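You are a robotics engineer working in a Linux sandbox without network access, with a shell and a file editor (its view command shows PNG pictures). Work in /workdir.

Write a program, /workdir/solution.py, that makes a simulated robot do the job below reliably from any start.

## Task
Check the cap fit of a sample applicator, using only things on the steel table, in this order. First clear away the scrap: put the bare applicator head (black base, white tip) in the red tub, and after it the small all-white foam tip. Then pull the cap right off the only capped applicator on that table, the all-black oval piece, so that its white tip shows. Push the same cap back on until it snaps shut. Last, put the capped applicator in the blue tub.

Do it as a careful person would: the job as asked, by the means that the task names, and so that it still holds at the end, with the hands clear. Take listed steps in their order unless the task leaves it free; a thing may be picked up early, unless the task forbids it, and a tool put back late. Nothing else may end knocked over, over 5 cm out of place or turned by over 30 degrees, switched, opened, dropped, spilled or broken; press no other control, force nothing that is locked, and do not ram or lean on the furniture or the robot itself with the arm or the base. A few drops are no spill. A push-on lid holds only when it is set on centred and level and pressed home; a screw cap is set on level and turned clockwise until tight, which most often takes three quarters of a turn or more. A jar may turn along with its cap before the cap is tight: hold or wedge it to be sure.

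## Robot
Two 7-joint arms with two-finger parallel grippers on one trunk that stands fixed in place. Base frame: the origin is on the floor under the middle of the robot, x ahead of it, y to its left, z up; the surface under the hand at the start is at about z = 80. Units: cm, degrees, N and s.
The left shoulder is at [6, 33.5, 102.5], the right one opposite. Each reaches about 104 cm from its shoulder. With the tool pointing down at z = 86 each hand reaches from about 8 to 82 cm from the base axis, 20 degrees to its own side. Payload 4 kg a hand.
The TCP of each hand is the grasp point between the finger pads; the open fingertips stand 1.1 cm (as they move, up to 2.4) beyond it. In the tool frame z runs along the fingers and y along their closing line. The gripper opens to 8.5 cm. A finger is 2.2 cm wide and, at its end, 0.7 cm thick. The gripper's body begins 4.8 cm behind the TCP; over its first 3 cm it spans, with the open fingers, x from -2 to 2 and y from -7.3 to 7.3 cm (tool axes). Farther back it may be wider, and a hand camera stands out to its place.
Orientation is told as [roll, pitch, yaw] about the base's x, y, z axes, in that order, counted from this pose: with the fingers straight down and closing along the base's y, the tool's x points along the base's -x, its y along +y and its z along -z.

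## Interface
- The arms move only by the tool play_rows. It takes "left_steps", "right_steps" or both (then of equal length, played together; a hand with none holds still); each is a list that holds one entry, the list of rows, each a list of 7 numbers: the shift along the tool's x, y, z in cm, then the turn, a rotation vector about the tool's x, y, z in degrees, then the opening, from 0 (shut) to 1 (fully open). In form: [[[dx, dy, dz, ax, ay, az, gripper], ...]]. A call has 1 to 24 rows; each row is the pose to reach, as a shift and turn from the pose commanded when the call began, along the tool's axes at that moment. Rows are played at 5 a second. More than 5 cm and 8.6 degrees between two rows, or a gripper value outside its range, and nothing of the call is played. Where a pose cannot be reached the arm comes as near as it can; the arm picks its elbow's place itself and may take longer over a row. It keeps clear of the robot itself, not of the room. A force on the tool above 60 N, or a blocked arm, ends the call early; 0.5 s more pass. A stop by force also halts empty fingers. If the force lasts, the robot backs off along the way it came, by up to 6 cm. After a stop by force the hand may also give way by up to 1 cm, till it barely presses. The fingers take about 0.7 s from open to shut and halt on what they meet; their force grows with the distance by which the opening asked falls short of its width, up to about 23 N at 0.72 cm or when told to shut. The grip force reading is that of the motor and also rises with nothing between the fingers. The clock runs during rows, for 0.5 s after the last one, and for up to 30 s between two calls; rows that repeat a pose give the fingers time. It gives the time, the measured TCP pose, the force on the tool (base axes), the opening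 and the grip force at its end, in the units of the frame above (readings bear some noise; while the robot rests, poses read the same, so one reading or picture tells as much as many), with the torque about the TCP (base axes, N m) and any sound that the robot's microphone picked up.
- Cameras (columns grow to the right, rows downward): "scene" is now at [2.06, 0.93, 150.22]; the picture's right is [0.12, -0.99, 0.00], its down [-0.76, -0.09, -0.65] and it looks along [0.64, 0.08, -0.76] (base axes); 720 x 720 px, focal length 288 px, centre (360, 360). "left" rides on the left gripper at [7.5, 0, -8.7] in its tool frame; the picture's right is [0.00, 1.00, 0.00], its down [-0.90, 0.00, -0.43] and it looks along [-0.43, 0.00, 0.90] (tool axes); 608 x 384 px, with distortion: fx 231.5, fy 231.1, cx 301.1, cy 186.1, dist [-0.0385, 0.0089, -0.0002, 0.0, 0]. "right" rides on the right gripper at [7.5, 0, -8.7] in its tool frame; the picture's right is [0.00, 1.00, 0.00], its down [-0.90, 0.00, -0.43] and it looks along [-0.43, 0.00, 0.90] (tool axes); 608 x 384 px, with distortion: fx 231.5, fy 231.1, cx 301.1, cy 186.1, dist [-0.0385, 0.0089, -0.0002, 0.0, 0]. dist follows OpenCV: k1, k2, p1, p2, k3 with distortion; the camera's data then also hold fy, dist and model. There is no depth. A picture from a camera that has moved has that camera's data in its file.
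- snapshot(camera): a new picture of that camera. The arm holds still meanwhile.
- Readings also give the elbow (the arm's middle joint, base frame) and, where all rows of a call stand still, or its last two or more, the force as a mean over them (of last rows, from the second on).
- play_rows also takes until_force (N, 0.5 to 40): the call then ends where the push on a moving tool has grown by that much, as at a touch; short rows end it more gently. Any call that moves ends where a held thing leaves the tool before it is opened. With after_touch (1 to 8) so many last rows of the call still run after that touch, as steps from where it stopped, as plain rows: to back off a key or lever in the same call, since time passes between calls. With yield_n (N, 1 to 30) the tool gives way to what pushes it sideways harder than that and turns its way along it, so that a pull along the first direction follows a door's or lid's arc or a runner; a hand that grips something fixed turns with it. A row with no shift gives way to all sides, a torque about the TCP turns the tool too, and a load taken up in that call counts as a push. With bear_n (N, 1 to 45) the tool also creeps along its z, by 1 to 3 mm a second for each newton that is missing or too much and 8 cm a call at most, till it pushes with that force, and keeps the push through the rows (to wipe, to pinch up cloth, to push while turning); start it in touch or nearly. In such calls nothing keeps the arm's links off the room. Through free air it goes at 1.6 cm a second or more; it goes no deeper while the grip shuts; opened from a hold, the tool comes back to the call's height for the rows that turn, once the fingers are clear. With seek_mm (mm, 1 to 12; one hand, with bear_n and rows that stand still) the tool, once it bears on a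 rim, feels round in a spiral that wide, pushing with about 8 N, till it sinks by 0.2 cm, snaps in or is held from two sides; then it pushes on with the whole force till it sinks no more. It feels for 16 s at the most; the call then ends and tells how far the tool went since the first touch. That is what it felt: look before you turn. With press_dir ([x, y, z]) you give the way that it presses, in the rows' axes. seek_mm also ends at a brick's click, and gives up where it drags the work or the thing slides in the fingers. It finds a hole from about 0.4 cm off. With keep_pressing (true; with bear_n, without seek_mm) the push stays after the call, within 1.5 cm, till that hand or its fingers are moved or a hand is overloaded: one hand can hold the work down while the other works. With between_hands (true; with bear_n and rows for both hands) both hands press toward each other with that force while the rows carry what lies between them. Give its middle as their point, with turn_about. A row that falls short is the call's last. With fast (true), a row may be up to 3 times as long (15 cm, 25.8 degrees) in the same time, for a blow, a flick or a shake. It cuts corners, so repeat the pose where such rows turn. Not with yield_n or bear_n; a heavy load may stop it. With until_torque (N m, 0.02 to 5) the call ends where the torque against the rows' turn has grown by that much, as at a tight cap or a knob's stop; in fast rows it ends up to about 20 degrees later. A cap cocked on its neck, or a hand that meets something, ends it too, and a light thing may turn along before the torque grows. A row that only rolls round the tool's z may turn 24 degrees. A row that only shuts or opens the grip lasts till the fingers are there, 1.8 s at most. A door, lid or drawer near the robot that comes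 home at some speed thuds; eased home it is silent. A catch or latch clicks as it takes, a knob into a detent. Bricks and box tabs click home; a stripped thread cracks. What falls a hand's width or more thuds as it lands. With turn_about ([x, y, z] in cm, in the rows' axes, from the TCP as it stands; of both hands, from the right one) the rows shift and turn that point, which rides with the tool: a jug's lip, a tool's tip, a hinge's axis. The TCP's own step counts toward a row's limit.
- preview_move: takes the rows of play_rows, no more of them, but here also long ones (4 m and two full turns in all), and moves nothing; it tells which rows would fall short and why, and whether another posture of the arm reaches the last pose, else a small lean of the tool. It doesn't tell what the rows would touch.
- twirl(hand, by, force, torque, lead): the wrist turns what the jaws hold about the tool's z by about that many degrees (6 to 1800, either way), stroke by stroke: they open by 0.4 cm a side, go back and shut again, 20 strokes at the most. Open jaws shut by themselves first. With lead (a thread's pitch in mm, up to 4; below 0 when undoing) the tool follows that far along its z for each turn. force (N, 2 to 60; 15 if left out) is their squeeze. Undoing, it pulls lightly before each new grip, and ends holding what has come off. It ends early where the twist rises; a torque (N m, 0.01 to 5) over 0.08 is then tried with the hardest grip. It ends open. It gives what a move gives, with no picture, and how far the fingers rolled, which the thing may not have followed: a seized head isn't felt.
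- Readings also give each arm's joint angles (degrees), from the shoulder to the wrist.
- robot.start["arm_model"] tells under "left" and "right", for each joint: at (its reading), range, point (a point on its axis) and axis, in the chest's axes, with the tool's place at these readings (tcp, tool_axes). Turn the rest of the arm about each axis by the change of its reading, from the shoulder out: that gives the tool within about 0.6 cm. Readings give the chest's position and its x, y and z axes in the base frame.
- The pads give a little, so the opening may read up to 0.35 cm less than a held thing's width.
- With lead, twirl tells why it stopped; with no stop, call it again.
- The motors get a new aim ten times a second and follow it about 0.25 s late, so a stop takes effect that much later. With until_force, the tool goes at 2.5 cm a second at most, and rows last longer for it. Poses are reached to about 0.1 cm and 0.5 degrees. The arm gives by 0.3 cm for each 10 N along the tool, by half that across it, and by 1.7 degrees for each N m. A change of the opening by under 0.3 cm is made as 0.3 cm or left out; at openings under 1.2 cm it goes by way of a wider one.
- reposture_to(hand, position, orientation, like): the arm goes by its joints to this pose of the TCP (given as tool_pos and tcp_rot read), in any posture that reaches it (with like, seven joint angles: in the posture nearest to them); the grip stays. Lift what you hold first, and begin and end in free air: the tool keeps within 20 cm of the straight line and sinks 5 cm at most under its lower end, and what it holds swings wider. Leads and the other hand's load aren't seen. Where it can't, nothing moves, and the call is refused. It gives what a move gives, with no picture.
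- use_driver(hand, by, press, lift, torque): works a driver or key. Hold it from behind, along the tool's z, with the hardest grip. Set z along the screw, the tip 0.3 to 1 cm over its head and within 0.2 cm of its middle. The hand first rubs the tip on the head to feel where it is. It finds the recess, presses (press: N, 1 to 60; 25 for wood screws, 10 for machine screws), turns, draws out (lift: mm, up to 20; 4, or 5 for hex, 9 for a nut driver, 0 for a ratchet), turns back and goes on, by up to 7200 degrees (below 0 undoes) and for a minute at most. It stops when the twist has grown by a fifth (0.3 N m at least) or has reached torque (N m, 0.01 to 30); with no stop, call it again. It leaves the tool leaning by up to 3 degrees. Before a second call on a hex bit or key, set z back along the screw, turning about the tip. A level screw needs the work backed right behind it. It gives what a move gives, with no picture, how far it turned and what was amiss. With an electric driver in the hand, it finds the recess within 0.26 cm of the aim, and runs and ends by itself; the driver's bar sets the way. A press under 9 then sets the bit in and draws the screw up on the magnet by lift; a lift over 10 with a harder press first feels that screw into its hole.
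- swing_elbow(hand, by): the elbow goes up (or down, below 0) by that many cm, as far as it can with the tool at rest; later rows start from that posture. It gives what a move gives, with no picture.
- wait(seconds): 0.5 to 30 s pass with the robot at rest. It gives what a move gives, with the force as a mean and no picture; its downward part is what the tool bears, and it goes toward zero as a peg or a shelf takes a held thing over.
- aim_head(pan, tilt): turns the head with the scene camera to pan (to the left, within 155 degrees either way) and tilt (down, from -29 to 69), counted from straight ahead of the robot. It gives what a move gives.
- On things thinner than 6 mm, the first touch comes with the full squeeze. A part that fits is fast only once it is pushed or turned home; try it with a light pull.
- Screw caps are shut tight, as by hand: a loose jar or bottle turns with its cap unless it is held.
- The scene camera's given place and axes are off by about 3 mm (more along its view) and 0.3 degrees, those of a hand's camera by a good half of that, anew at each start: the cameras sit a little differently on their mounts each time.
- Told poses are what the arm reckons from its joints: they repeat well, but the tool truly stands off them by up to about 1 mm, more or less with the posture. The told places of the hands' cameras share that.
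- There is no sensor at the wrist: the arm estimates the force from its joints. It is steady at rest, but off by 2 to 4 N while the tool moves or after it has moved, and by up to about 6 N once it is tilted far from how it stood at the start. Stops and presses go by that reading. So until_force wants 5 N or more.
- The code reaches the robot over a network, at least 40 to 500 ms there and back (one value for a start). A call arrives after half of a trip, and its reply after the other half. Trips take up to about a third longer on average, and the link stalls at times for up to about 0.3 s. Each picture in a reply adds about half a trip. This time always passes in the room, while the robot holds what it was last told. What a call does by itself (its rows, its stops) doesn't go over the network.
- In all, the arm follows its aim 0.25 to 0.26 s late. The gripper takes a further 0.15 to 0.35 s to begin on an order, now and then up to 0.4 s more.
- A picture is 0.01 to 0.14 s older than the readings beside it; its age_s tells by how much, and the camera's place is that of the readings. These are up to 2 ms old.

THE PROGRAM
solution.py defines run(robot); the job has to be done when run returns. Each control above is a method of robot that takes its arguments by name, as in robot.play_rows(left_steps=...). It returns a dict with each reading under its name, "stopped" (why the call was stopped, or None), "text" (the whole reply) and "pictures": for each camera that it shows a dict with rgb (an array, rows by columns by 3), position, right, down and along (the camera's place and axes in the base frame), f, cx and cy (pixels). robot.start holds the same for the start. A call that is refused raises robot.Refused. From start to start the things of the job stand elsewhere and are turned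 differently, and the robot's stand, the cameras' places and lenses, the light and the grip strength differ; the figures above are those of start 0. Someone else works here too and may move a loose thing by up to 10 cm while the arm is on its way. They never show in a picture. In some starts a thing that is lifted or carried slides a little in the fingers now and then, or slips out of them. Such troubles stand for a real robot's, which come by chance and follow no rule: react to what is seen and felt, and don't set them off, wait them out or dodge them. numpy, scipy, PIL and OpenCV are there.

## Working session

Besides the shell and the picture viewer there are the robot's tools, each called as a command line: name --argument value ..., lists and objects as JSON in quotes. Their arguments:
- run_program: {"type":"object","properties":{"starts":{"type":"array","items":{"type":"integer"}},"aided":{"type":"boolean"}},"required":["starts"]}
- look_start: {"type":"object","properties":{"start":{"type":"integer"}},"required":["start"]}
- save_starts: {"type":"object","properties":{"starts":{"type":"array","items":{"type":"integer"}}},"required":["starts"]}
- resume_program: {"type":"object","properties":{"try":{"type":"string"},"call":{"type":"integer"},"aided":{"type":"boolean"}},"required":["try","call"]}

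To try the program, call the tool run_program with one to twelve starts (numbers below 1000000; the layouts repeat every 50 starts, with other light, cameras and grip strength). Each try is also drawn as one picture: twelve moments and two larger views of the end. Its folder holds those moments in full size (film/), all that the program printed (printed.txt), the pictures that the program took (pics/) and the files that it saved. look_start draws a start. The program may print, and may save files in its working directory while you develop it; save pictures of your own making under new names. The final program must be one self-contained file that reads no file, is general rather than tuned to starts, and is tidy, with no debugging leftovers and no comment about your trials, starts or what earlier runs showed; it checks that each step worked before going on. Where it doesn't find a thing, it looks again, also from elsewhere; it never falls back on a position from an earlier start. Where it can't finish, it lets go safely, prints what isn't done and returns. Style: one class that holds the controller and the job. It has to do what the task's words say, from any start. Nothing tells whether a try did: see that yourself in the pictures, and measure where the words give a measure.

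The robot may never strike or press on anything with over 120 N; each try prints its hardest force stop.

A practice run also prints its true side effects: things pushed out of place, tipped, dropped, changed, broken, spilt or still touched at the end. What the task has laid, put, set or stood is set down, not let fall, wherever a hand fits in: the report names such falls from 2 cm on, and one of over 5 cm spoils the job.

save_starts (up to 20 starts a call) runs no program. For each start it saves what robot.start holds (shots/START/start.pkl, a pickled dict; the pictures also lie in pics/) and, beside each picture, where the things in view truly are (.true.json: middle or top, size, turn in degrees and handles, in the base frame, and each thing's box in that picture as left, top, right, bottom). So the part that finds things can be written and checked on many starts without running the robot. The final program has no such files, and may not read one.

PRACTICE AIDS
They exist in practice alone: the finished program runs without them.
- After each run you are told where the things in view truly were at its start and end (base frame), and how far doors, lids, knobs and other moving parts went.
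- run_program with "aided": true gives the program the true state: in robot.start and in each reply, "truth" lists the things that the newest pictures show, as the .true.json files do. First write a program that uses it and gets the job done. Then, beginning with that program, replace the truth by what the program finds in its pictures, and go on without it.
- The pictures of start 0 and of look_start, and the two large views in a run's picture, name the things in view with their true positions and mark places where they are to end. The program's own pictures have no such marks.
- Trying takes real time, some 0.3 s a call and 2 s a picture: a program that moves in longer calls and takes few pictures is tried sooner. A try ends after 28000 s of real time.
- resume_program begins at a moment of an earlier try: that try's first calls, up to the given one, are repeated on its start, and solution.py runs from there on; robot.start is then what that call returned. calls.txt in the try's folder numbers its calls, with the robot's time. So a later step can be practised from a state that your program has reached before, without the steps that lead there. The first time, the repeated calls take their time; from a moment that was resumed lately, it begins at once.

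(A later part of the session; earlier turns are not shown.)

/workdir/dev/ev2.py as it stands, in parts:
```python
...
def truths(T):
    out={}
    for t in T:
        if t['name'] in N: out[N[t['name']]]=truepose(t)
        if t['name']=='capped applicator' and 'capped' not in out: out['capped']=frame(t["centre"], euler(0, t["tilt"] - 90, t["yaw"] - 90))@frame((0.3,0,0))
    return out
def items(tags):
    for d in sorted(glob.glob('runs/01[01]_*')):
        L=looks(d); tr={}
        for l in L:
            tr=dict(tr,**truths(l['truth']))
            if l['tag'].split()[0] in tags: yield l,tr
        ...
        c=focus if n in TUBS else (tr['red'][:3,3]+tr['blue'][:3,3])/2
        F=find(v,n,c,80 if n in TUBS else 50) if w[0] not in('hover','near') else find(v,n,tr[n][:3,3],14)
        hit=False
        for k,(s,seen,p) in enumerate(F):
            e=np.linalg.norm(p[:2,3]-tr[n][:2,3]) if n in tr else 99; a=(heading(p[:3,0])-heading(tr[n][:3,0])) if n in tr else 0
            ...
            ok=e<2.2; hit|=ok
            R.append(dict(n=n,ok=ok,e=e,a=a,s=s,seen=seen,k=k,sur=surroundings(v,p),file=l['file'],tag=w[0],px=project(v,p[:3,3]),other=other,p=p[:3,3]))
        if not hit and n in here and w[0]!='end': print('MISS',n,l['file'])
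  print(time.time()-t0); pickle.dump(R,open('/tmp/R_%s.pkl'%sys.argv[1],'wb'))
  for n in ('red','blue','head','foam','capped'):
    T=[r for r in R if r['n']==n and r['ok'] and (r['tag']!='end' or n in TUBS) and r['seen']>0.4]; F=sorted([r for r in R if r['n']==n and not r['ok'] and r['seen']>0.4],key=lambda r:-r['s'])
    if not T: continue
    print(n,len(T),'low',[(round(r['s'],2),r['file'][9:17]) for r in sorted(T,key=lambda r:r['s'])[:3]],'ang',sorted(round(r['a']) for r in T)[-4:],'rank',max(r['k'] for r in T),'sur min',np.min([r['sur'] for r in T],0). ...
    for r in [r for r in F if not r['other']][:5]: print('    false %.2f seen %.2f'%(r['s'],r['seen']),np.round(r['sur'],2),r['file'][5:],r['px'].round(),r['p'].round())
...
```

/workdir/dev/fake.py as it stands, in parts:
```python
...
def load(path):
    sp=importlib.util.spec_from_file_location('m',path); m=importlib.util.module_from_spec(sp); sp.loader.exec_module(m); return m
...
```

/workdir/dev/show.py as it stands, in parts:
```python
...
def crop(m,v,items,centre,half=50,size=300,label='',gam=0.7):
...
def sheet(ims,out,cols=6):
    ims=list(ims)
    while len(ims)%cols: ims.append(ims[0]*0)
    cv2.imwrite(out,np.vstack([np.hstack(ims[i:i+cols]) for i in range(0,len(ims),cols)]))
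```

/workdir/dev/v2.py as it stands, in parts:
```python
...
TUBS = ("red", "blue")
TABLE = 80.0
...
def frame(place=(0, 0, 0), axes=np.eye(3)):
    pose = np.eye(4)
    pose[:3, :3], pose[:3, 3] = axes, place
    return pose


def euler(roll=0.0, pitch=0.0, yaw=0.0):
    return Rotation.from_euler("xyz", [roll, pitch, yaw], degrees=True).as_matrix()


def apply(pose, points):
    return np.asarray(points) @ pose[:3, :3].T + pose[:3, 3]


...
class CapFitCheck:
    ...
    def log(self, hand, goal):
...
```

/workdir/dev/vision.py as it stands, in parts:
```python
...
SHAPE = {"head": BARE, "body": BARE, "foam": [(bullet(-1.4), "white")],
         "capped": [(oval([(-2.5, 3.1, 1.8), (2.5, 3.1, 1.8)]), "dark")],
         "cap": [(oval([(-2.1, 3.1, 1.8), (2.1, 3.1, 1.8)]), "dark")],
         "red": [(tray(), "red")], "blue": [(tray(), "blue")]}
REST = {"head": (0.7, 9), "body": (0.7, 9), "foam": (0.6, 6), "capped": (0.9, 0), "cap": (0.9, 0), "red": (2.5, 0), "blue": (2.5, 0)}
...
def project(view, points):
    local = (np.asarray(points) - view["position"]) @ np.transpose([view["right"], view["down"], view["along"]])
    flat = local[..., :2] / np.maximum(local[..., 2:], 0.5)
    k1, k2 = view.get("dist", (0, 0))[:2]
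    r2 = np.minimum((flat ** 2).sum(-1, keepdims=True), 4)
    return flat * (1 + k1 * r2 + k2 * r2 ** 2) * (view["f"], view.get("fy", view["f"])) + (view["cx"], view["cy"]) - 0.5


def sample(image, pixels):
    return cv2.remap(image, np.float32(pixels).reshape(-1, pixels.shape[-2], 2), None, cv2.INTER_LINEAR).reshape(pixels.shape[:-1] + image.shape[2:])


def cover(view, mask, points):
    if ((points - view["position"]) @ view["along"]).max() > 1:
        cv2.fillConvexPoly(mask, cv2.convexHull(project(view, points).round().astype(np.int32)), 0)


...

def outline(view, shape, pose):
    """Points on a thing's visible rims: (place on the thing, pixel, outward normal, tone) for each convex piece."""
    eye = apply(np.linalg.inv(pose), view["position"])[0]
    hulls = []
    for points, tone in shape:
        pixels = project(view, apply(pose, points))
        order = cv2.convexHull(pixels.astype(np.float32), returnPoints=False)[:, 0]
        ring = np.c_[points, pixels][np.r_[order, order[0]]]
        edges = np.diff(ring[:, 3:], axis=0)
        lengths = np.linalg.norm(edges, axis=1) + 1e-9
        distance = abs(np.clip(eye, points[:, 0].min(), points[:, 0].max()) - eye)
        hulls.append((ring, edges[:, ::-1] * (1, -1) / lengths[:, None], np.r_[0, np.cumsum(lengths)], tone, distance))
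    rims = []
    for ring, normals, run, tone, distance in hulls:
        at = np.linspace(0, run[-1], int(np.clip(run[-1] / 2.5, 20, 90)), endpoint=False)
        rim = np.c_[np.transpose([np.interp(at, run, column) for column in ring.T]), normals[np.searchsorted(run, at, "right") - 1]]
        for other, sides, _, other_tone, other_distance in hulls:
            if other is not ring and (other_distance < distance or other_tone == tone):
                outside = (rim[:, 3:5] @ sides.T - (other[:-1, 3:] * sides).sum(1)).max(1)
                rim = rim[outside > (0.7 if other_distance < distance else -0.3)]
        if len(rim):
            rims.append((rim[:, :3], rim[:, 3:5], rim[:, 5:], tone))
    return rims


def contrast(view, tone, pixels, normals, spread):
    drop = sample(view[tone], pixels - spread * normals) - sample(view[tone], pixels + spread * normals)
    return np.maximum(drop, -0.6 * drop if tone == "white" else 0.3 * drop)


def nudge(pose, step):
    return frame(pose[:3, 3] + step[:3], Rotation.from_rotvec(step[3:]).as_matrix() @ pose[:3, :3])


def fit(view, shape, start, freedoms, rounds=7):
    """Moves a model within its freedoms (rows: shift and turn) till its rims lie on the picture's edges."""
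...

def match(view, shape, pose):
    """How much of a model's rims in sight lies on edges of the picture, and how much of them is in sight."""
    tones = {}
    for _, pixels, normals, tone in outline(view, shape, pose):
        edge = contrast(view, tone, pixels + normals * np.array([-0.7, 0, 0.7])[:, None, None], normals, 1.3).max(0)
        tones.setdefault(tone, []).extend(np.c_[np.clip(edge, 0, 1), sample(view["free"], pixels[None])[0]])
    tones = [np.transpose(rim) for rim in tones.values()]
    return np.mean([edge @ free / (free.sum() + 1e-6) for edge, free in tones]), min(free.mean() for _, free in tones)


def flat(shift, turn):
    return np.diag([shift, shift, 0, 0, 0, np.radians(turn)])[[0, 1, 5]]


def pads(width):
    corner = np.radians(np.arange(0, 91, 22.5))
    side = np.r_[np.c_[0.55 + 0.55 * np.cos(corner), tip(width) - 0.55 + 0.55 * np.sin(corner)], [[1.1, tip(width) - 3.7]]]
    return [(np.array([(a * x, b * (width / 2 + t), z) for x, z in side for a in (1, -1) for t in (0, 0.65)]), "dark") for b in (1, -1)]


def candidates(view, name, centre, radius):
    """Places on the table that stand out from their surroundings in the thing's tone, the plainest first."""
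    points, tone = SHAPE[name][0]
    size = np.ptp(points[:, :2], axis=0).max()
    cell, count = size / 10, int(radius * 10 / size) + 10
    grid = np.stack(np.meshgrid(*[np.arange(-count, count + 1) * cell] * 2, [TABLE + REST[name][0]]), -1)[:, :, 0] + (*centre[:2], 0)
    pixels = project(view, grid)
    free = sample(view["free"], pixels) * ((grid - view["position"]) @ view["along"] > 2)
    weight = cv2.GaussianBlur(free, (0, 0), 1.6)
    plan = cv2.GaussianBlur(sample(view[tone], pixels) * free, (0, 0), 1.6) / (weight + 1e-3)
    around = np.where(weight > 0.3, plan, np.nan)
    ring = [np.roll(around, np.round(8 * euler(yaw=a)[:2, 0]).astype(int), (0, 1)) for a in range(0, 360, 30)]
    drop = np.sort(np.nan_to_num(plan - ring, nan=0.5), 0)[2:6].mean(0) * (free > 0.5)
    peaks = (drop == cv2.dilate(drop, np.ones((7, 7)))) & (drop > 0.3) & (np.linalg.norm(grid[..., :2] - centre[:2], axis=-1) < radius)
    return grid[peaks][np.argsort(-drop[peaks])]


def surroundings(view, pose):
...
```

View /workdir/view/a.png

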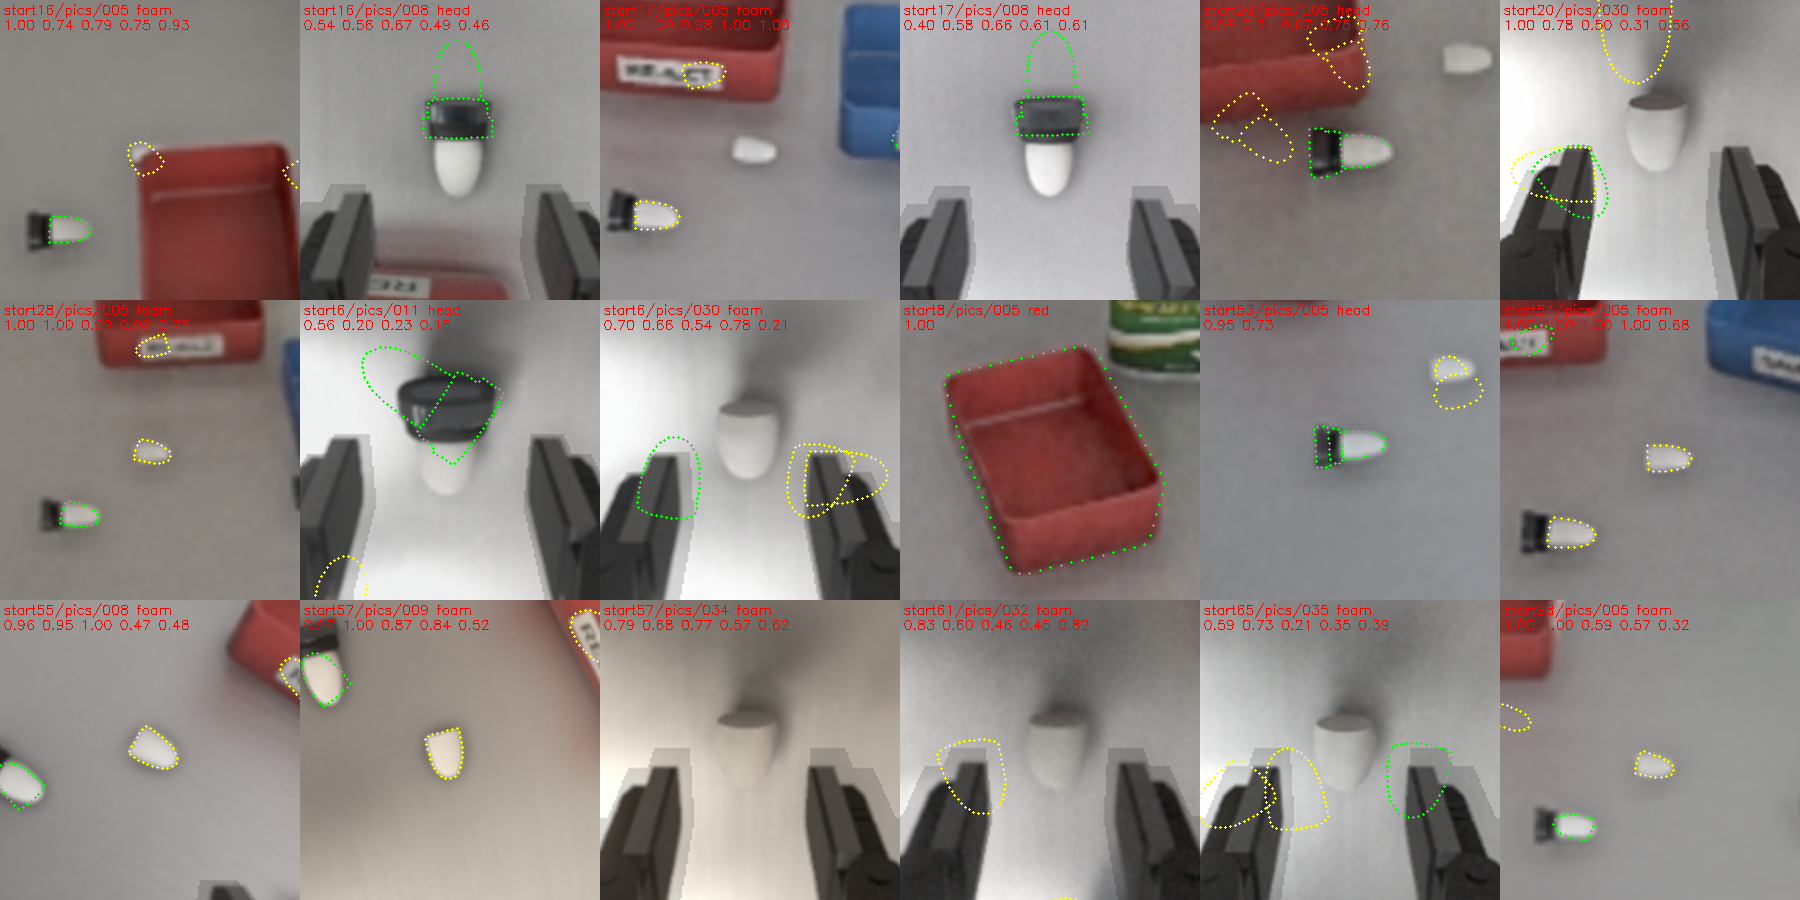

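```bash
cd /workdir && python3 - <<'E'
s=open('dev/vision.py').read()
s=s[:s.index('def candidates')]
a=s.index('def cover'); b=s.index('def outline')
s=s[:a]+'''def silhouette(view, solids, grow=0):
    """The picture's pixels that these convex solids cover, widened by so many pixels (below 0: narrowed)."""
    mask = np.zeros(view["rgb"].shape[:2], np.uint8)
    for points in solids:
        if ((points - view["position"]) @ view["along"]).max() > 1:
            cv2.fillConvexPoly(mask, cv2.convexHull((4 * project(view, points)).round().astype(np.int32)), 1, shift=2)
    disc = cv2.getStructuringElement(cv2.MORPH_ELLIPSE, (2 * round(abs(grow)) + 1,) * 2)
    return (cv2.dilate if grow > 0 else cv2.erode)(mask, disc)


def prepare(picture, blocks):
    rgb = cv2.GaussianBlur(picture["rgb"].astype(np.float32), (0, 0), 0.6)
    r, g, b = np.moveaxis(rgb, 2, 0)
    free = np.float32(np.pad(1 - silhouette(picture, blocks, 2)[2:-2, 2:-2], 2))
    level = cv2.blur(rgb.max(2) * (free + 0.01), (31, 31)) / cv2.blur(free + 0.01, (31, 31)) + 15
    slope = np.hypot(*np.gradient(cv2.GaussianBlur(rgb.mean(2), (0, 0), 1.0))) / level
    return dict(picture, rgb=rgb, free=free, slope=slope, dark=-5 * rgb.max(2) / level, white=11 * rgb.min(2) / level,
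                red=8 * (r - np.maximum(g, b)) / (r + g + 15), blue=8 * (b - np.maximum(g, r)) / (b + g + 15) * 1.4)


'''+s[b:]
a=s.index('def match'); b=s.index('def flat')
s=s[:a]+'''def match(view, shape, pose):
    """How much of a model's rims in sight lies on edges of the picture, and how much of them is in sight."""
    tones = {}
    for _, pixels, normals, tone in outline(view, shape, pose):
        edge = contrast(view, tone, pixels + normals * np.array([-0.7, 0, 0.7])[:, None, None], normals, 1.3).max(0)
        tones.setdefault(tone, []).extend(np.c_[np.clip(edge, 0, 1), sample(view["free"], pixels[None])[0]])
    tones = [np.transpose(rim) for rim in tones.values()]
    return np.mean([edge @ free / (free.sum() + 1e-6) for edge, free in tones]), min(free.mean() for _, free in tones)


def likeness(view, shape, pose):
    """Whether the pixels inside a model have its tones, and whether those around it are plain."""
    scale = view["f"] / np.linalg.norm(pose[:3, 3] - view["position"])
    solids, free = [apply(pose, points) for points, _ in shape], view["free"] > 0
    ring = (silhouette(view, solids, 3 + 1.3 * scale) > silhouette(view, solids, 2.5 + 0.2 * scale)) & free
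    if not ring.any():
        return 0, 0, 0
    around, fills = np.median(view["rgb"][ring].max(1)), []
    for tone in {tone for _, tone in shape}:
        own = [solid for solid, piece in zip(solids, shape) if piece[1] == tone]
        inside = (silhouette(view, own, -0.15 * scale - 0.3) > silhouette(view, [s for s, piece in zip(solids, shape) if piece[1] != tone])) & free
        rgb = view["rgb"][inside]
        good = (rgb.max(1) < 0.75 * around if tone == "dark" else
                rgb.min(1) > np.maximum(0.75 * rgb.max(1), min(0.8 * around, 90)) if tone == "white" else view[tone][inside] > 1.3)
        fills.append(good.sum() / max(len(good), 1))
    rgb = view["rgb"][ring]
    return min(fills), (view["slope"][ring] < 0.035).mean(), (rgb.min(1) > 0.75 * rgb.max(1)).mean()


'''+s[b:]
s+='''def search(view, shape, rest, radius, most=4):
    """Poses round a resting pose, within the radius, where the model's flat image suits the picture best."""
    cell = np.ptp(np.vstack([points for points, _ in shape])[:, 0]) ** 0.8 / 13
    count, eye, centre = int(radius / cell) + 20, view["position"], rest[:3, 3]
    grid = centre + cell * np.stack(np.meshgrid(*[np.arange(-count, count + 1)] * 2, [0]), -1)[:, :, 0]
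    pixels = project(view, grid)
    free = cv2.erode(sample(view["free"], pixels) * ((grid - eye) @ view["along"] > 2), np.ones((3, 3)))
    flux, merits, turns = {}, [], range(0, 360, 20)
    for tone in {tone for _, tone in shape}:
        slopes = np.gradient(cv2.GaussianBlur(sample(view[tone], pixels), (0, 0), 1.1))
        steep = np.hypot(*slopes)
        flux[tone] = -sum(np.gradient(slope * free / (0.3 + steep), axis=axis) for axis, slope in enumerate(slopes))
    busy = np.clip(sample(view["slope"], pixels) / 0.035 - 0.5, 0, 1) * free
    clutter = (cv2.blur(busy, (35, 35)) * 35 ** 2 - cv2.blur(busy, (25, 25)) * 25 ** 2) / (35 ** 2 - 25 ** 2)
    for turn in turns:
        merit = 0
        for tone in flux:
            points = apply(nudge(rest, np.radians([0, 0, 0, 0, 0, turn])), np.vstack([p for p, t in shape if t == tone]))
            flat = (points - centre + (points - eye) * ((centre[2] - eye[2]) / (points[:, 2:] - eye[2]) - 1))[:, :2] / cell + 24
            hull = cv2.convexHull((4 * flat).round().astype(np.int32))
            kernel = cv2.fillConvexPoly(np.zeros((49, 49), np.float32), hull, 1, shift=2)
            response = cv2.filter2D(flux[tone], -1, kernel) / cv2.arcLength(hull, True) * 4
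            merit = merit + (np.maximum(response, -0.8 * response) if tone == "white" else response) / len(flux)
        merits.append(merit)
    best = (np.max(merits, 0) - 0.8 * clutter * (shape[0][1] not in TUBS)) * (np.linalg.norm(grid - centre, axis=-1) < radius)
    peaks = np.argwhere((best == cv2.dilate(best, np.ones((9, 9)))) & (best > 0.08))
    return [nudge(rest, np.r_[grid[i, j] - centre, 0, 0, np.radians(turns[np.argmax([m[i, j] for m in merits])])])
            for i, j in sorted(peaks.tolist(), key=lambda peak: -best[tuple(peak)])[:most]]


def find(view, name, centre, radius, others=()):
    shape, (height, pitch) = SHAPE[name], REST[name]
    view = dict(view, free=view["free"] * (1 - silhouette(view, others, 3)))
    found = []
    for pose in search(view, shape, frame((*centre[:2], TABLE + height), euler(0, pitch)), radius):
        poses = [fit(view, shape, pose @ frame(axes=euler(yaw=t)), flat(1.2 if name in TUBS else 0.4, 12)) for t in (0,)]
        pose = poses[0]
        found.append((*match(view, shape, pose), pose, likeness(view, shape, pose)))
    return found
'''
open('dev/vision.py','w').write(s)
s=open('dev/ev2.py').read()
s=s.replace("F=find(v,n,c,80 if n in TUBS else 50) if w[0] not in('hover','near') else find(v,n,tr[n][:3,3],14)",
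"O=[apply(fit(v,SHAPE[m],tr[m],flat(0.7,5)) if m in here else tr[m],p) for m in tr if (n not in TUBS and m in TUBS) or (n=='foam' and m=='head') for p,_ in SHAPE[m]]\n        F=find(v,n,c,80 if n in TUBS else 50,O) if w[0] not in('hover','near') else find(v,n,tr[n][:3,3]+(3,2,0),14,O)")
s=s.replace("for k,(s,seen,p) in enumerate(F):","for k,(s0,seen,p,lk) in enumerate(F):\n            s=float(s0*lk[0]*(1 if n in TUBS else lk[1]))").replace("sur=surroundings(v,p)","sur=(s0,*lk)")
s=s.replace("print('MISS',n,l['file'])","print('MISS',n,l['file'][9:-4],end='; ')").replace("r['file'][9:17]","r['file'][14:26].replace('pics/','')")
open('dev/ev2.py','w').write(s)
E
export OMP_NUM_THREADS=1; python3 dev/ev2.py parked,end > /tmp/o1 & python3 dev/ev2.py survey,hover,near; wait; echo; cat /tmp/o1
```

```text
MISS blue start52/pics/007_right; MISS blue start53/pics/007_right; MISS capped start54/pics/007_right; MISS blue start55/pics/008_right; MISS red start57/pics/009_right; MISS blue start57/pics/009_right; MISS blue start60/pics/007_right; MISS red start61/pics/007_right; MISS blue start61/pics/007_right; MISS blue start62/pics/007_right; MISS red start63/pics/007_right; MISS blue start63/pics/007_right; MISS blue start64/pics/009_right; MISS red start65/pics/008_right; MISS red start98/pics/007_right; MISS capped start98/pics/007_right; 34.59584593772888
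red 6 low [(0.74, '53/007_'), (0.76, '62/007_'), (0.92, '55/008_')] ang [0, 1, 1, 2] rank 0 sur min [0.78 0.92 0.68 0.81]
    false 0.37 seen 0.76 [0.49 0.74 0.95 0.54] 011_start57/pics/009_right.png [497.  66.] [ 67. -52.  82.]
    false 0.34 seen 0.74 [0.53 0.65 0.96 0.91] 011_start61/pics/007_right.png [192. 239.] [ 65. -44.  82.]
    false 0.09 seen 1.00 [0.21 0.45 0.87 0.55] 011_start64/pics/009_right.png [515. 169.] [ 59. -62.  82.]
    false 0.08 seen 0.63 [0.46 0.18 0.83 0.34] 011_start54/pics/007_right.png [417.  36.] [83.  3. 82.]
    false 0.03 seen 1.00 [0.24 0.15 0.76 0.57] 011_start55/pics/008_right.png [505. 189.] [ 71. -18.  82.]
    other []
blue 3 low [(0.44, '65/008_'), (0.88, '98/007_'), (0.93, '54/007_')] ang [0, 0, 14] rank 0 sur min [0.47 0.93 0.67 0.83]
    false 0.45 seen 0.62 [0.49 0.92 0.93 0.56] 011_start61/pics/007_right.png [117.  43.] [ 48. -60.  82.]
    false 0.36 seen 0.83 [0.5  0.72 0.94 0.86] 011_start65/pics/008_right.png [493.  70.] [ 48. -65.  82.]
    false 0.33 seen 1.00 [0.46 0.71 0.96 0.77] 011_start63/pics/007_right.png [469.  91.] [ 83. -11.  82.]
    false 0.32 seen 0.96 [0.43 0.74 0.97 0.77] 011_start61/pics/007_right.png [118.  96.] [ 53. -58.  82.]
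    false 0.20 seen 0.83 [0.42 0.49 0.8  0.57] 011_start54/pics/007_right.png [443.  69.] [82. -1. 82.]
    other []
head 62 low [(0.09, '20/010_'), (0.13, '55/013_'), (0.79, '63/010_')] ang [1, 1, 177, 179] rank 2 sur min [0.47 0.21 0.83 0.79]
    false 0.52 seen 1.00 [0.59 0.99 0.9  1.  ] 011_start55/pics/008_right.png [265. 152.] [62.  8. 81.]
    false 0.49 seen 1.00 [0.57 0.97 0.89 1.  ] 011_start65/pics/011_right.png [297. 193.] [ 60. -35.  81.]
    false 0.49 seen 1.00 [0.61 0.93 0.87 1.  ] 011_start53/pics/007_right.png [269. 131.] [62. 13. 81.]
    false 0.48 seen 1.00 [0.55 0.97 0.89 1.  ] 011_start98/pics/007_right.png [276. 160.] [67.  8. 81.]
    false 0.48 seen 1.00 [0.58 0.93 0.89 1.  ] 011_start60/pics/007_right.png [224. 127.] [62. 13. 81.]
    other [(0.37, 'capped'), (0.06, 'capped'), (0.05, 'foam'), (0.04, 'capped'), (0.04, 'foam'), (0.02, 'foam')]
foam 85 low [(0.06, '57/034_'), (0.14, '65/035_'), (0.15, '46/027_')] ang [150, 162, 170, 179] rank 3 sur min [0.36 0.15 0.8  0.8 ]
    false 0.80 seen 0.67 [0.93 1.   0.85 0.77] 011_start57/pics/009_right.png [217. 302.] [ 21. -39.  81.]
    false 0.68 seen 1.00 [0.76 1.   0.89 1.  ] 011_start64/pics/009_right.png [221. 301.] [ 22. -39.  81.]
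    false 0.68 seen 1.00 [0.78 1.   0.87 0.66] 011_start65/pics/008_right.png [350. 245.] [ 36. -42.  81.]
    false 0.65 seen 1.00 [0.85 0.93 0.83 0.63] 011_start61/pics/007_right.png [472.  95.] [ 32. -23.  81.]
    false 0.59 seen 1.00 [0.73 0.95 0.85 0.66] 011_start52/pics/007_right.png [128. 240.] [46.  2. 81.]
    other [(0.47, 'capped')]
capped 70 low [(0.3, '20/048_'), (0.35, '53/053_'), (0.37, '9/047_r')] ang [1, 1, 2, 2] rank 1 sur min [0.46 0.78 0.66 0.98]
    false 0.83 seen 0.44 [0.84 1.   0.99 1.  ] 010_start1/pics/048_right.png [488. 268.] [ 77. -17.  81.]
    false 0.60 seen 0.49 [0.67 1.   0.9  1.  ] 011_start60/pics/050_right.png [441. 188.] [ 74. -13.  81.]
    false 0.59 seen 1.00 [0.64 1.   0.93 0.58] 011_start53/pics/007_right.png [76. 46.] [46. 35. 81.]
    false 0.58 seen 1.00 [0.63 1.   0.93 0.58] 011_start54/pics/007_right.png [ 44. 171.] [46. 36. 81.]
    false 0.58 seen 0.53 [0.6  1.   0.96 0.97] 011_start61/pics/051_right.png [457. 139.] [ 49. -52.  81.]
    other [(0.27, 'head'), (0.27, 'head'), (0.26, 'head'), (0.26, 'head'), (0.26, 'head'), (0.26, 'head')]

MISS foam start16/pics/005_scene; MISS red start61/pics/005_scene; 50.27642607688904
red 45 low [(0.81, '1/097_s'), (0.81, '53/105_'), (0.82, '64/100_')] ang [3, 3, 5, 5] rank 0 sur min [0.93 0.82 0.59 0.9 ]
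    false 0.39 seen 1.00 [0.56 0.7  0.9  0.82] 011_start61/pics/100_scene.png [366. 346.] [ 65. -45.  82.]
    false 0.38 seen 1.00 [0.52 0.72 0.88 0.81] 011_start61/pics/005_scene.png [366. 345.] [ 65. -45.  82.]
    false 0.33 seen 1.00 [0.55 0.6  0.64 0.74] 010_start30/pics/005_scene.png [310. 349.] [77.  4. 82.]
    false 0.32 seen 1.00 [0.53 0.61 0.92 0.83] 010_start13/pics/098_scene.png [336. 333.] [86.  7. 82.]
    false 0.30 seen 1.00 [0.49 0.61 0.56 0.78] 010_start48/pics/099_scene.png [324. 309.] [100.  10.  82.]
    other []
blue 47 low [(0.75, '57/100_'), (0.76, '28/114_'), (0.78, '30/097_')] ang [1, 1, 1, 1] rank 0 sur min [0.9  0.78 0.64 0.9 ]
    false 0.27 seen 1.00 [0.53 0.51 0.58 0.76] 011_start60/pics/101_scene.png [403. 323.] [ 88. -17.  82.]
    false 0.24 seen 1.00 [0.54 0.44 0.57 0.56] 010_start13/pics/098_scene.png [369. 325.] [91. -6. 82.]
    false 0.24 seen 1.00 [0.49 0.48 0.58 0.76] 011_start65/pics/104_scene.png [423. 326.] [ 56. -75.  82.]
    false 0.23 seen 1.00 [0.46 0.51 0.73 0.83] 011_start64/pics/100_scene.png [423. 341.] [ 46. -72.  82.]
    false 0.23 seen 1.00 [0.62 0.37 0.54 0.61] 010_start8/pics/098_scene.png [395. 346.] [76. -9. 82.]
    other []
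head 25 low [(0.5, '54/005_'), (0.82, '20/005_'), (0.86, '53/005_')] ang [5, 5, 6, 175] rank 3 sur min [0.58 0.92 0.86 0.94]
    false 0.62 seen 1.00 [0.74 1.   0.84 1.  ] 010_start6/pics/005_scene.png [505. 367.] [ 26. -85.  81.]
    false 0.56 seen 1.00 [0.69 1.   0.81 1.  ] 011_start65/pics/104_scene.png [506. 367.] [ 26. -83.  81.]
    false 0.55 seen 1.00 [0.67 1.   0.81 1.  ] 011_start65/pics/104_scene.png [511. 359.] [ 27. -88.  81.]
    false 0.54 seen 1.00 [0.65 1.   0.83 1.  ] 010_start30/pics/097_scene.png [162. 415.] [58. 44. 81.]
    false 0.53 seen 1.00 [0.78 0.91 0.74 1.  ] 010_start48/pics/099_scene.png [468. 348.] [ 77. -42.  81.]
    other [(0.0, 'foam'), (0.0, 'foam'), (0.0, 'capped'), (0.0, 'foam'), (0.0, 'foam'), (0.0, 'capped')]
foam 23 low [(0.83, '1/005_s'), (0.88, '17/005_'), (0.93, '30/005_')] ang [7, 8, 8, 8] rank 0 sur min [1.   1.   0.83 1.  ]
    false 0.86 seen 1.00 [1.   1.   0.86 1.  ] 010_start30/pics/005_scene.png [228. 316.] [100.  33.  81.]
    false 0.80 seen 1.00 [0.95 1.   0.84 1.  ] 010_start17/pics/099_scene.png [280. 302.] [100.  33.  81.]
    false 0.79 seen 1.00 [0.79 1.   1.   1.  ] 010_start9/pics/095_scene.png [509. 357.] [ 74. -55.  81.]
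    false 0.79 seen 1.00 [0.96 1.   0.82 1.  ] 010_start17/pics/005_scene.png [281. 302.] [100.  33.  81.]
    false 0.78 seen 1.00 [1.   1.   0.78 1.  ] 010_start46/pics/005_scene.png [478. 409.] [ 19. -63.  81.]
    other []
capped 24 low [(0.58, '17/005_'), (0.65, '30/005_'), (0.78, '61/005_')] ang [3, 3, 3, 4] rank 0 sur min [1.   0.97 0.59 1.  ]
    false 0.66 seen 1.00 [0.72 1.   0.91 1.  ] 010_start8/pics/098_scene.png [440. 312.] [ 94. -24.  81.]
    false 0.58 seen 1.00 [0.74 1.   0.79 0.85] 011_start64/pics/100_scene.png [266. 433.] [ 49. -11.  81.]
    false 0.58 seen 1.00 [0.71 0.99 0.81 0.71] 011_start53/pics/005_scene.png [223. 464.] [43. 24. 81.]
    false 0.58 seen 1.00 [0.74 1.   0.78 0.84] 011_start64/pics/005_scene.png [266. 434.] [ 49. -11.  81.]
    false 0.58 seen 1.00 [0.69 1.   0.83 1.  ] 011_start61/pics/005_scene.png [476. 329.] [ 53. -88.  81.]
    other [(0.19, 'head'), (0.19, 'head'), (0.19, 'head'), (0.19, 'head'), (0.18, 'head'), (0.18, 'head')]
```

```bash
cd /workdir && python3 - <<'E'
s=open('dev/vision.py').read()
s=s.replace('''        poses = [fit(view, shape, pose @ frame(axes=euler(yaw=t)), flat(1.2 if name in TUBS else 0.4, 12)) for t in (0,)]
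        pose = poses[0]
''','''        turns, freedoms = ((0, 45, 90, 135), flat(2.0, 20)) if name in TUBS else ((0, 180)[:1 + (pitch > 0)], flat(0.4, 12))
        pose = max((fit(view, shape, nudge(pose, np.radians([0, 0, 0, 0, 0, turn])), freedoms) for turn in turns), key=lambda p: match(view, shape, p)[0])
''')
open('dev/vision.py','w').write(s)
s=open('dev/ev2.py').read()
s=s.replace("other=other,p=p[:3,3]","other=other,p=p[:3,3],pose=p")
open('dev/ev2.py','w').write(s)
E
cat > /tmp/dbg.py <<'E'
import sys; sys.path.insert(0,'dev')
from ev2 import *; from show import *; import vision
R=pickle.load(open('/tmp/R_survey,hover,near.pkl','rb'))+pickle.load(open('/tmp/R_parked,end.pkl','rb'))
best={}
for r in R:
    if r['ok'] and r['tag']!='end' and r['seen']>0.4 and r['s']>best.get((r['file'],r['n']),{'s':-1})['s']: best[r['file'],r['n']]=r
low=sorted(best.values(),key=lambda r:r['s'])[:18]
F=sorted([r for r in R if not r['ok'] and r['seen']>0.6 and r['tag'] in('hover','near','survey')],key=lambda r:-r['s'])[:6]
A={l['file']:l for l,tr in items(['parked','survey','hover','near','end'])}
ims=[crop(vision,view(A[r['file']]),[(SHAPE[r['n']],r['pose'],(0,255,0) if r['ok'] else (0,255,255))],r['px'],75 if 'scene' not in r['file'] else 35,label=r['file'][9:-4]+' '+r['n']+'\n%.2f '%r['s']+str(np.round(r['sur'],2))) for r in low+F]
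sheet(ims,'view/a.png')
E
export OMP_NUM_THREADS=1; python3 dev/ev2.py parked,end > /tmp/o1 & python3 dev/ev2.py survey,hover,near | grep -v '^    '; wait; echo; grep -v '^    ' /tmp/o1; python3 /tmp/dbg.py
```

```text
MISS blue start52/pics/007_right; MISS blue start53/pics/007_right; MISS capped start54/pics/007_right; MISS blue start55/pics/008_right; MISS blue start57/pics/009_right; MISS blue start60/pics/007_right; MISS blue start62/pics/007_right; MISS red start63/pics/007_right; MISS blue start64/pics/009_right; MISS red start65/pics/008_right; MISS red start98/pics/007_right; MISS capped start98/pics/007_right; 47.124483823776245
red 8 low [(0.74, '53/007_'), (0.77, '62/007_'), (0.89, '57/009_')] ang [1, 1, 1, 2] rank 0 sur min [0.8  0.92 0.68 0.72]
blue 7 low [(0.76, '65/008_'), (0.76, '65/008_'), (0.81, '63/007_')] ang [0, 0, 0, 1] rank 1 sur min [0.82 0.92 0.67 0.95]
head 70 low [(0.0, '28/008_'), (0.0, '8/008_r'), (0.0, '9/008_r')] ang [160, 169, 173, 177] rank 3 sur min [0.31 0.   0.78 0.79]
foam 86 low [(0.0, '61/032_'), (0.06, '57/034_'), (0.11, '65/035_')] ang [146, 150, 162, 176] rank 3 sur min [0.36 0.   0.8  0.8 ]
capped 70 low [(0.3, '20/048_'), (0.35, '53/053_'), (0.37, '9/047_r')] ang [1, 1, 2, 2] rank 1 sur min [0.46 0.78 0.66 0.98]

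MISS foam start16/pics/005_scene; 68.60006475448608
red 56 low [(0.62, '46/094_'), (0.81, '1/097_s'), (0.81, '53/105_')] ang [7, 8, 8, 19] rank 3 sur min [0.73 0.82 0.59 0.88]
blue 56 low [(0.74, '57/100_'), (0.76, '28/114_'), (0.78, '30/097_')] ang [1, 2, 2, 4] rank 3 sur min [0.9  0.78 0.64 0.9 ]
head 26 low [(0.03, '16/005_'), (0.5, '54/005_'), (0.82, '20/005_')] ang [5, 6, 11, 175] rank 3 sur min [0.58 0.05 0.86 0.94]
foam 23 low [(0.83, '1/005_s'), (0.88, '17/005_'), (0.93, '30/005_')] ang [7, 8, 8, 8] rank 0 sur min [1.   1.   0.83 1.  ]
capped 24 low [(0.58, '17/005_'), (0.65, '30/005_'), (0.78, '61/005_')] ang [3, 3, 3, 4] rank 0 sur min [1.   0.97 0.59 1.  ]
```

View /workdir/view/a.png

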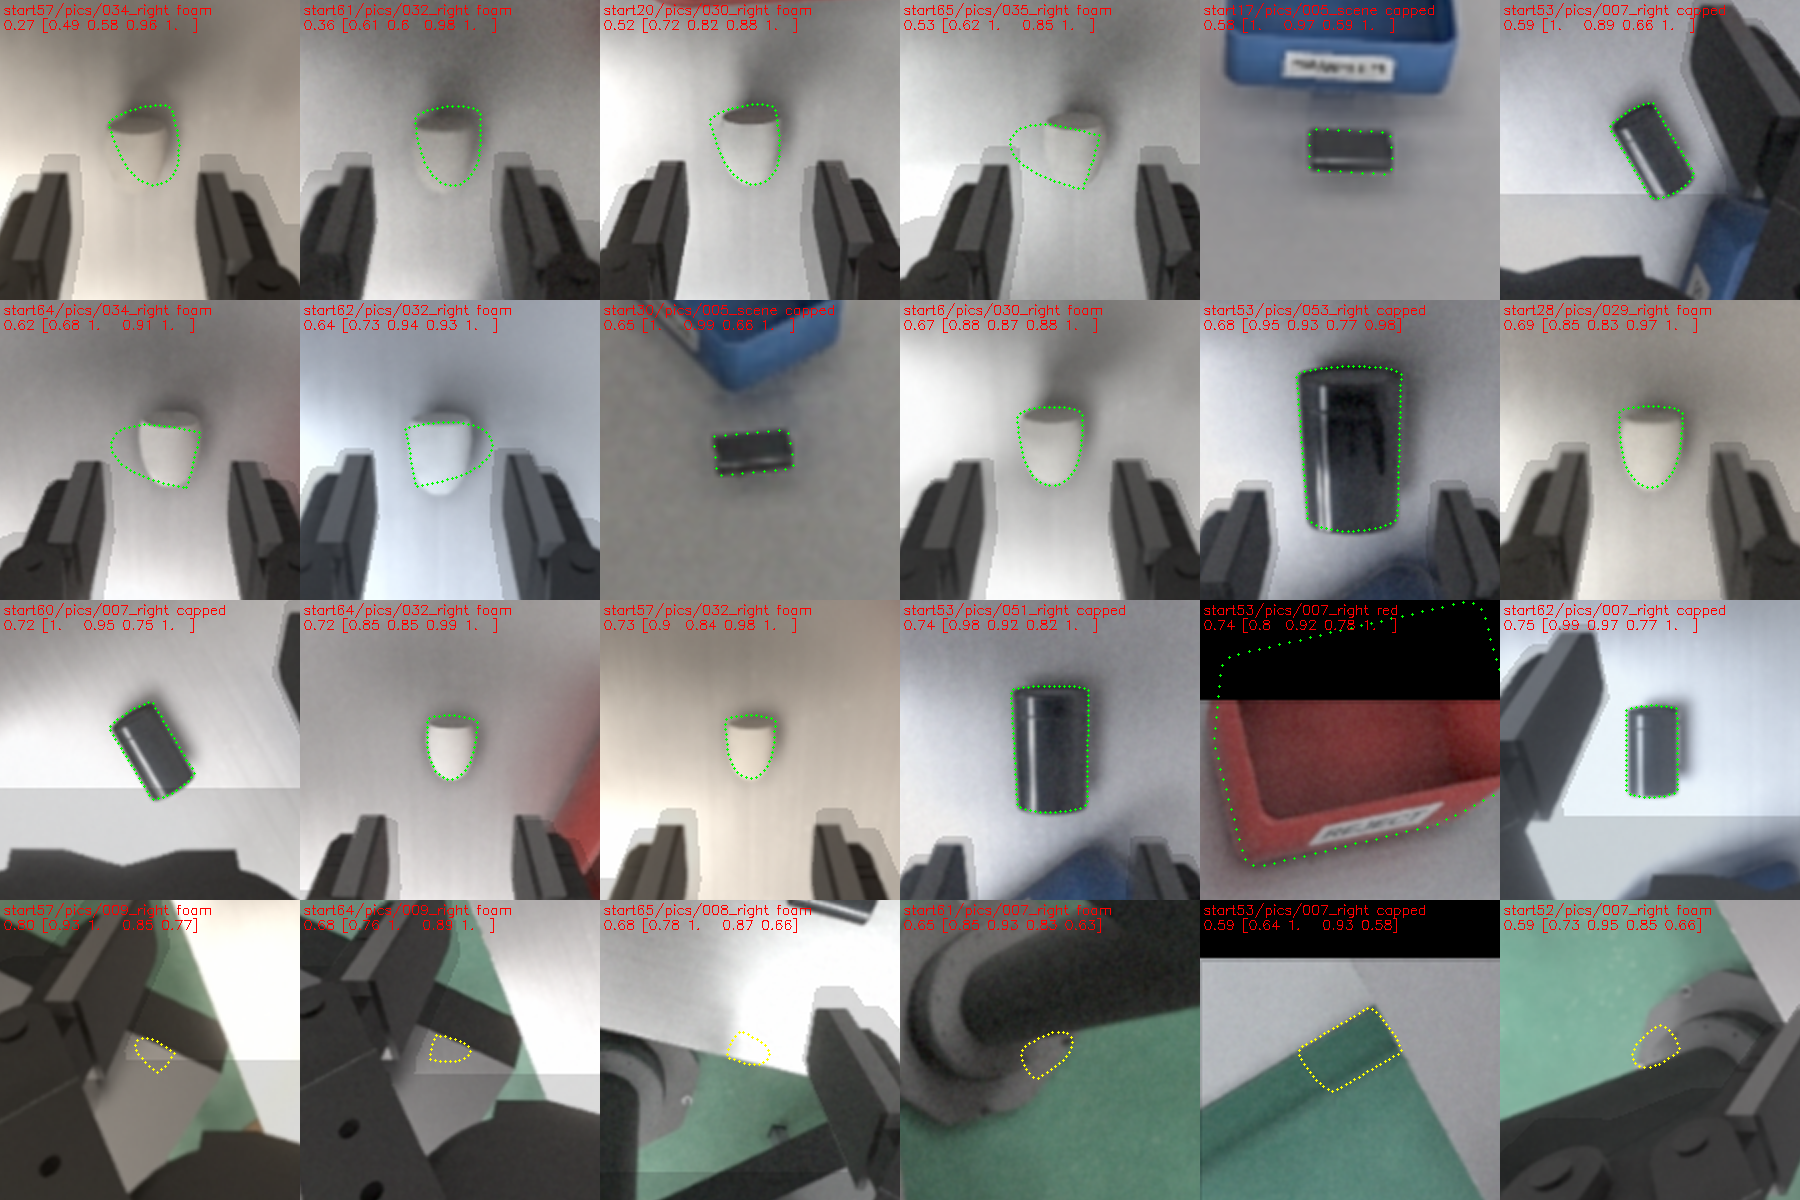

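```bash
cd /workdir && python3 - <<'E'
s=open('dev/vision.py').read()
s=s.replace('''    rgb = view["rgb"][ring]
    return min(fills), (view["slope"][ring] < 0.035).mean(), (rgb.min(1) > 0.75 * rgb.max(1)).mean()
''','''    rgb, places = view["rgb"][ring], np.c_[np.argwhere(ring), np.ones(ring.sum())]
    uneven = np.abs(rgb - places @ np.linalg.lstsq(places, rgb, rcond=None)[0]).max(1) / (around + 15)
    return min(fills), np.clip(2 - uneven / 0.1, 0, 1).mean(), (rgb.min(1) > 0.75 * rgb.max(1)).mean()
''')
s+='''

def seam(view, pose):
    """How much plainer a line round the capped applicator is near its -x end than near its +x end."""
    eye = apply(np.linalg.inv(pose), view["position"])
    angles = np.arctan2(eye[2] * 1.8, eye[1] * 3.1) + np.radians(np.linspace(-55, 55, 23))
    along = np.linspace(-2.2, 2.2, 89)
    pixels = project(view, apply(pose, [[(x, 1.55 * np.cos(a), 0.9 * np.sin(a)) for a in angles] for x in along]))
    shade = cv2.blur(np.sqrt(sample(view["rgb"], pixels).mean(2)), (5, 1))
    ridge = np.abs(2 * shade[3:-3] - shade[:-6] - shade[6:]).mean(1)
    ridge[sample(view["free"], pixels)[3:-3].mean(1) < 0.5] = np.median(ridge)
    return np.log(ridge[np.abs(along[3:-3] + 1.7) < 0.16].max() / ridge[np.abs(along[3:-3] - 1.7) < 0.16].max())
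'''
open('dev/vision.py','w').write(s)
s=open('dev/ev2.py').read()
s=s.replace("(1 if n in TUBS else lk[1])","(1 if n in TUBS else lk[1]*min(1,lk[2]+0.2))").replace("R=[];t0","R=[];t0").replace("T=[r for r in R if r['n']==n and r['ok'] and","T=[r for r in R if r['n']==n and r['ok'] and r['s']>=max(q['s'] for q in R if q['file']==r['file'] and q['n']==n and q['ok']) and").replace("print('MISS'","0 and print('MISS'")
open('dev/ev2.py','w').write(s)
E
cat > /tmp/seam.py <<'E'
import sys; sys.path.insert(0,'dev')
from ev2 import *
out={}
for l,tr in items(['survey','hover','near','parked']):
    if l['tag'] in('hover capped','near capped','survey','parked') and 'capped' in truths(l['truth']):
        v=view(l); p=fit(v,SHAPE['capped'],tr['capped'],flat(0.5,5))
        if match(v,SHAPE['capped'],p)[1]>0.9: out.setdefault(l['tag'],[]).append(round(float(seam(v,p)),2))
for k,v in out.items(): print(k,sorted(v))
E
export OMP_NUM_THREADS=1; python3 dev/ev2.py parked,end > /tmp/o1 & python3 /tmp/seam.py; python3 dev/ev2.py survey,hover | sed -n '/^head/,$p'; wait; echo; sed -n '/^head/,$p' /tmp/o1
```

```text
parked [-1.18, -1.06, -1.04, -0.89, -0.86, -0.71, -0.68, -0.62, -0.38, -0.0, 0.01, 0.18, 0.21, 0.24, 0.31, 0.45, 0.54, 0.58, 0.7, 0.79, 0.83, 0.88, 0.96, 1.07]
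hover capped [-0.82, 0.89, 1.35, 1.37, 1.4, 1.47, 1.53, 1.57, 1.57, 1.84, 2.07, 2.12, 2.15, 2.25, 2.29, 2.61, 2.79, 2.79, 2.8, 2.92, 2.95, 2.98, 3.0, 3.13, 3.38]
near capped [1.31, 1.47, 1.61, 1.65, 1.66, 1.74, 1.9, 1.93, 1.96, 1.98, 2.0, 2.04, 2.08, 2.1, 2.14, 2.14, 2.21, 2.35, 2.36, 2.48, 2.55, 2.56, 2.65, 3.07, 3.61]
survey [0.51, 0.52, 0.75, 1.09, 1.12, 1.26, 2.1]
head 36 low [(0.64, '20/008_'), (0.74, '6/009_r'), (0.82, '63/010_')] ang [1, 1, 1, 1] rank 0 sur min [0.87 0.94 0.67 0.79]
    false 0.45 seen 1.00 [0.69 0.74 0.88 1.  ] 010_start6/pics/009_right.png [298. 146.] [ 56. -31.  81.]
    false 0.44 seen 1.00 [0.59 0.99 0.75 1.  ] 011_start55/pics/008_right.png [265. 152.] [62.  8. 81.]
    false 0.41 seen 1.00 [0.57 0.97 0.74 1.  ] 011_start65/pics/011_right.png [297. 193.] [ 60. -35.  81.]
    false 0.41 seen 1.00 [0.54 0.94 0.8  1.  ] 010_start16/pics/008_right.png [305. 155.] [57.  8. 81.]
    false 0.41 seen 1.00 [0.61 0.93 0.72 1.  ] 011_start53/pics/007_right.png [269. 131.] [62. 13. 81.]
    other [(0.31, 'capped'), (0.1, 'capped'), (0.07, 'capped'), (0.05, 'capped'), (0.05, 'foam'), (0.04, 'capped')]
foam 37 low [(0.53, '16/027_'), (0.57, '16/043_'), (0.72, '64/032_')] ang [3, 3, 3, 4] rank 0 sur min [0.85 0.84 0.55 0.86]
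    false 0.60 seen 0.98 [0.77 0.84 0.93 1.  ] 011_start54/pics/007_right.png [19. 17.] [62. 48. 81.]
    false 0.59 seen 0.51 [0.69 0.97 0.96 0.71] 011_start60/pics/030_right.png [390. 241.] [76. -3. 81.]
    false 0.48 seen 0.67 [0.93 1.   0.53 0.77] 011_start57/pics/009_right.png [217. 302.] [ 21. -39.  81.]
    false 0.48 seen 1.00 [0.51 1.   0.94 1.  ] 011_start65/pics/032_right.png [325. 266.] [ 52. -55.  81.]
    false 0.47 seen 0.97 [0.91 0.88 0.58 1.  ] 011_start52/pics/007_right.png [165. 233.] [50.  0. 81.]
    other [(0.27, 'capped')]
capped 35 low [(0.7, '53/051_'), (0.75, '53/007_'), (0.82, '55/051_')] ang [1, 1, 1, 1] rank 1 sur min [0.95 0.89 0.77 1.  ]
    false 0.63 seen 0.48 [0.73 1.   0.86 0.84] 011_start53/pics/051_right.png [296. 241.] [ 62. -19.  81.]
    false 0.61 seen 0.49 [0.67 1.   0.91 1.  ] 011_start60/pics/050_right.png [441. 188.] [ 74. -13.  81.]
    false 0.48 seen 0.53 [0.55 0.95 0.93 1.  ] 011_start61/pics/049_right.png [417. 123.] [ 49. -52.  81.]
    false 0.46 seen 0.43 [0.77 0.73 0.81 0.93] 010_start9/pics/045_right.png [483. 192.] [ 84. -18.  81.]
    false 0.44 seen 0.45 [0.56 1.   0.79 1.  ] 011_start57/pics/052_right.png [311. 260.] [ 33. -56.  81.]
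    other [(0.27, 'head'), (0.27, 'head'), (0.26, 'head'), (0.26, 'head'), (0.26, 'head'), (0.26, 'head')]

head 24 low [(0.88, '53/005_'), (0.9, '17/005_'), (0.91, '63/005_')] ang [5, 5, 5, 6] rank 0 sur min [0.88 0.92 0.97 0.94]
    false 0.58 seen 1.00 [0.78 0.91 0.81 1.  ] 010_start48/pics/099_scene.png [468. 348.] [ 77. -42.  81.]
    false 0.57 seen 1.00 [0.74 1.   0.77 1.  ] 010_start6/pics/005_scene.png [505. 367.] [ 26. -85.  81.]
    false 0.53 seen 1.00 [0.64 1.   0.83 1.  ] 011_start63/pics/105_scene.png [242. 348.] [78. 44. 81.]
    false 0.53 seen 1.00 [0.66 1.   0.81 1.  ] 011_start63/pics/105_scene.png [253. 323.] [92. 44. 81.]
    false 0.53 seen 1.00 [0.65 1.   0.81 1.  ] 010_start30/pics/097_scene.png [162. 415.] [58. 44. 81.]
    other [(0.0, 'foam'), (0.0, 'foam'), (0.0, 'capped'), (0.0, 'foam'), (0.0, 'foam'), (0.0, 'capped')]
foam 23 low [(0.99, '46/005_'), (0.99, '17/005_'), (1.0, '8/005_s')] ang [7, 8, 8, 8] rank 0 sur min [1.   1.   0.99 1.  ]
    false 0.95 seen 1.00 [1.   1.   0.95 1.  ] 010_start17/pics/005_scene.png [281. 302.] [100.  33.  81.]
    false 0.94 seen 1.00 [0.99 1.   0.95 1.  ] 010_start17/pics/099_scene.png [281. 302.] [100.  33.  81.]
    false 0.94 seen 1.00 [1.   1.   0.94 1.  ] 010_start30/pics/005_scene.png [228. 316.] [100.  33.  81.]
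    false 0.92 seen 1.00 [1.   1.   0.92 1.  ] 011_start54/pics/102_scene.png [247. 310.] [99. 31. 81.]
    false 0.92 seen 1.00 [1.   1.   0.92 1.  ] 010_start46/pics/005_scene.png [478. 409.] [ 19. -63.  81.]
    other []
capped 24 low [(0.85, '17/005_'), (0.9, '30/005_'), (0.91, '61/005_')] ang [3, 3, 3, 4] rank 0 sur min [1.   0.97 0.87 1.  ]
    false 0.59 seen 1.00 [0.91 0.72 0.89 0.91] 011_start55/pics/103_scene.png [471. 300.] [ 97. -60.  81.]
    false 0.59 seen 1.00 [0.72 1.   0.81 1.  ] 010_start8/pics/098_scene.png [440. 312.] [ 94. -24.  81.]
    false 0.57 seen 1.00 [0.78 0.95 0.78 0.93] 010_start8/pics/098_scene.png [377. 258.] [127.  -5.  81.]
    false 0.56 seen 1.00 [0.77 0.92 0.78 0.93] 010_start8/pics/005_scene.png [377. 258.] [127.  -5.  81.]
    false 0.56 seen 1.00 [0.9  0.7  0.89 0.92] 011_start55/pics/005_scene.png [472. 300.] [ 97. -60.  81.]
    other [(0.2, 'head'), (0.19, 'head'), (0.19, 'head'), (0.19, 'head'), (0.19, 'head'), (0.19, 'head')]
```

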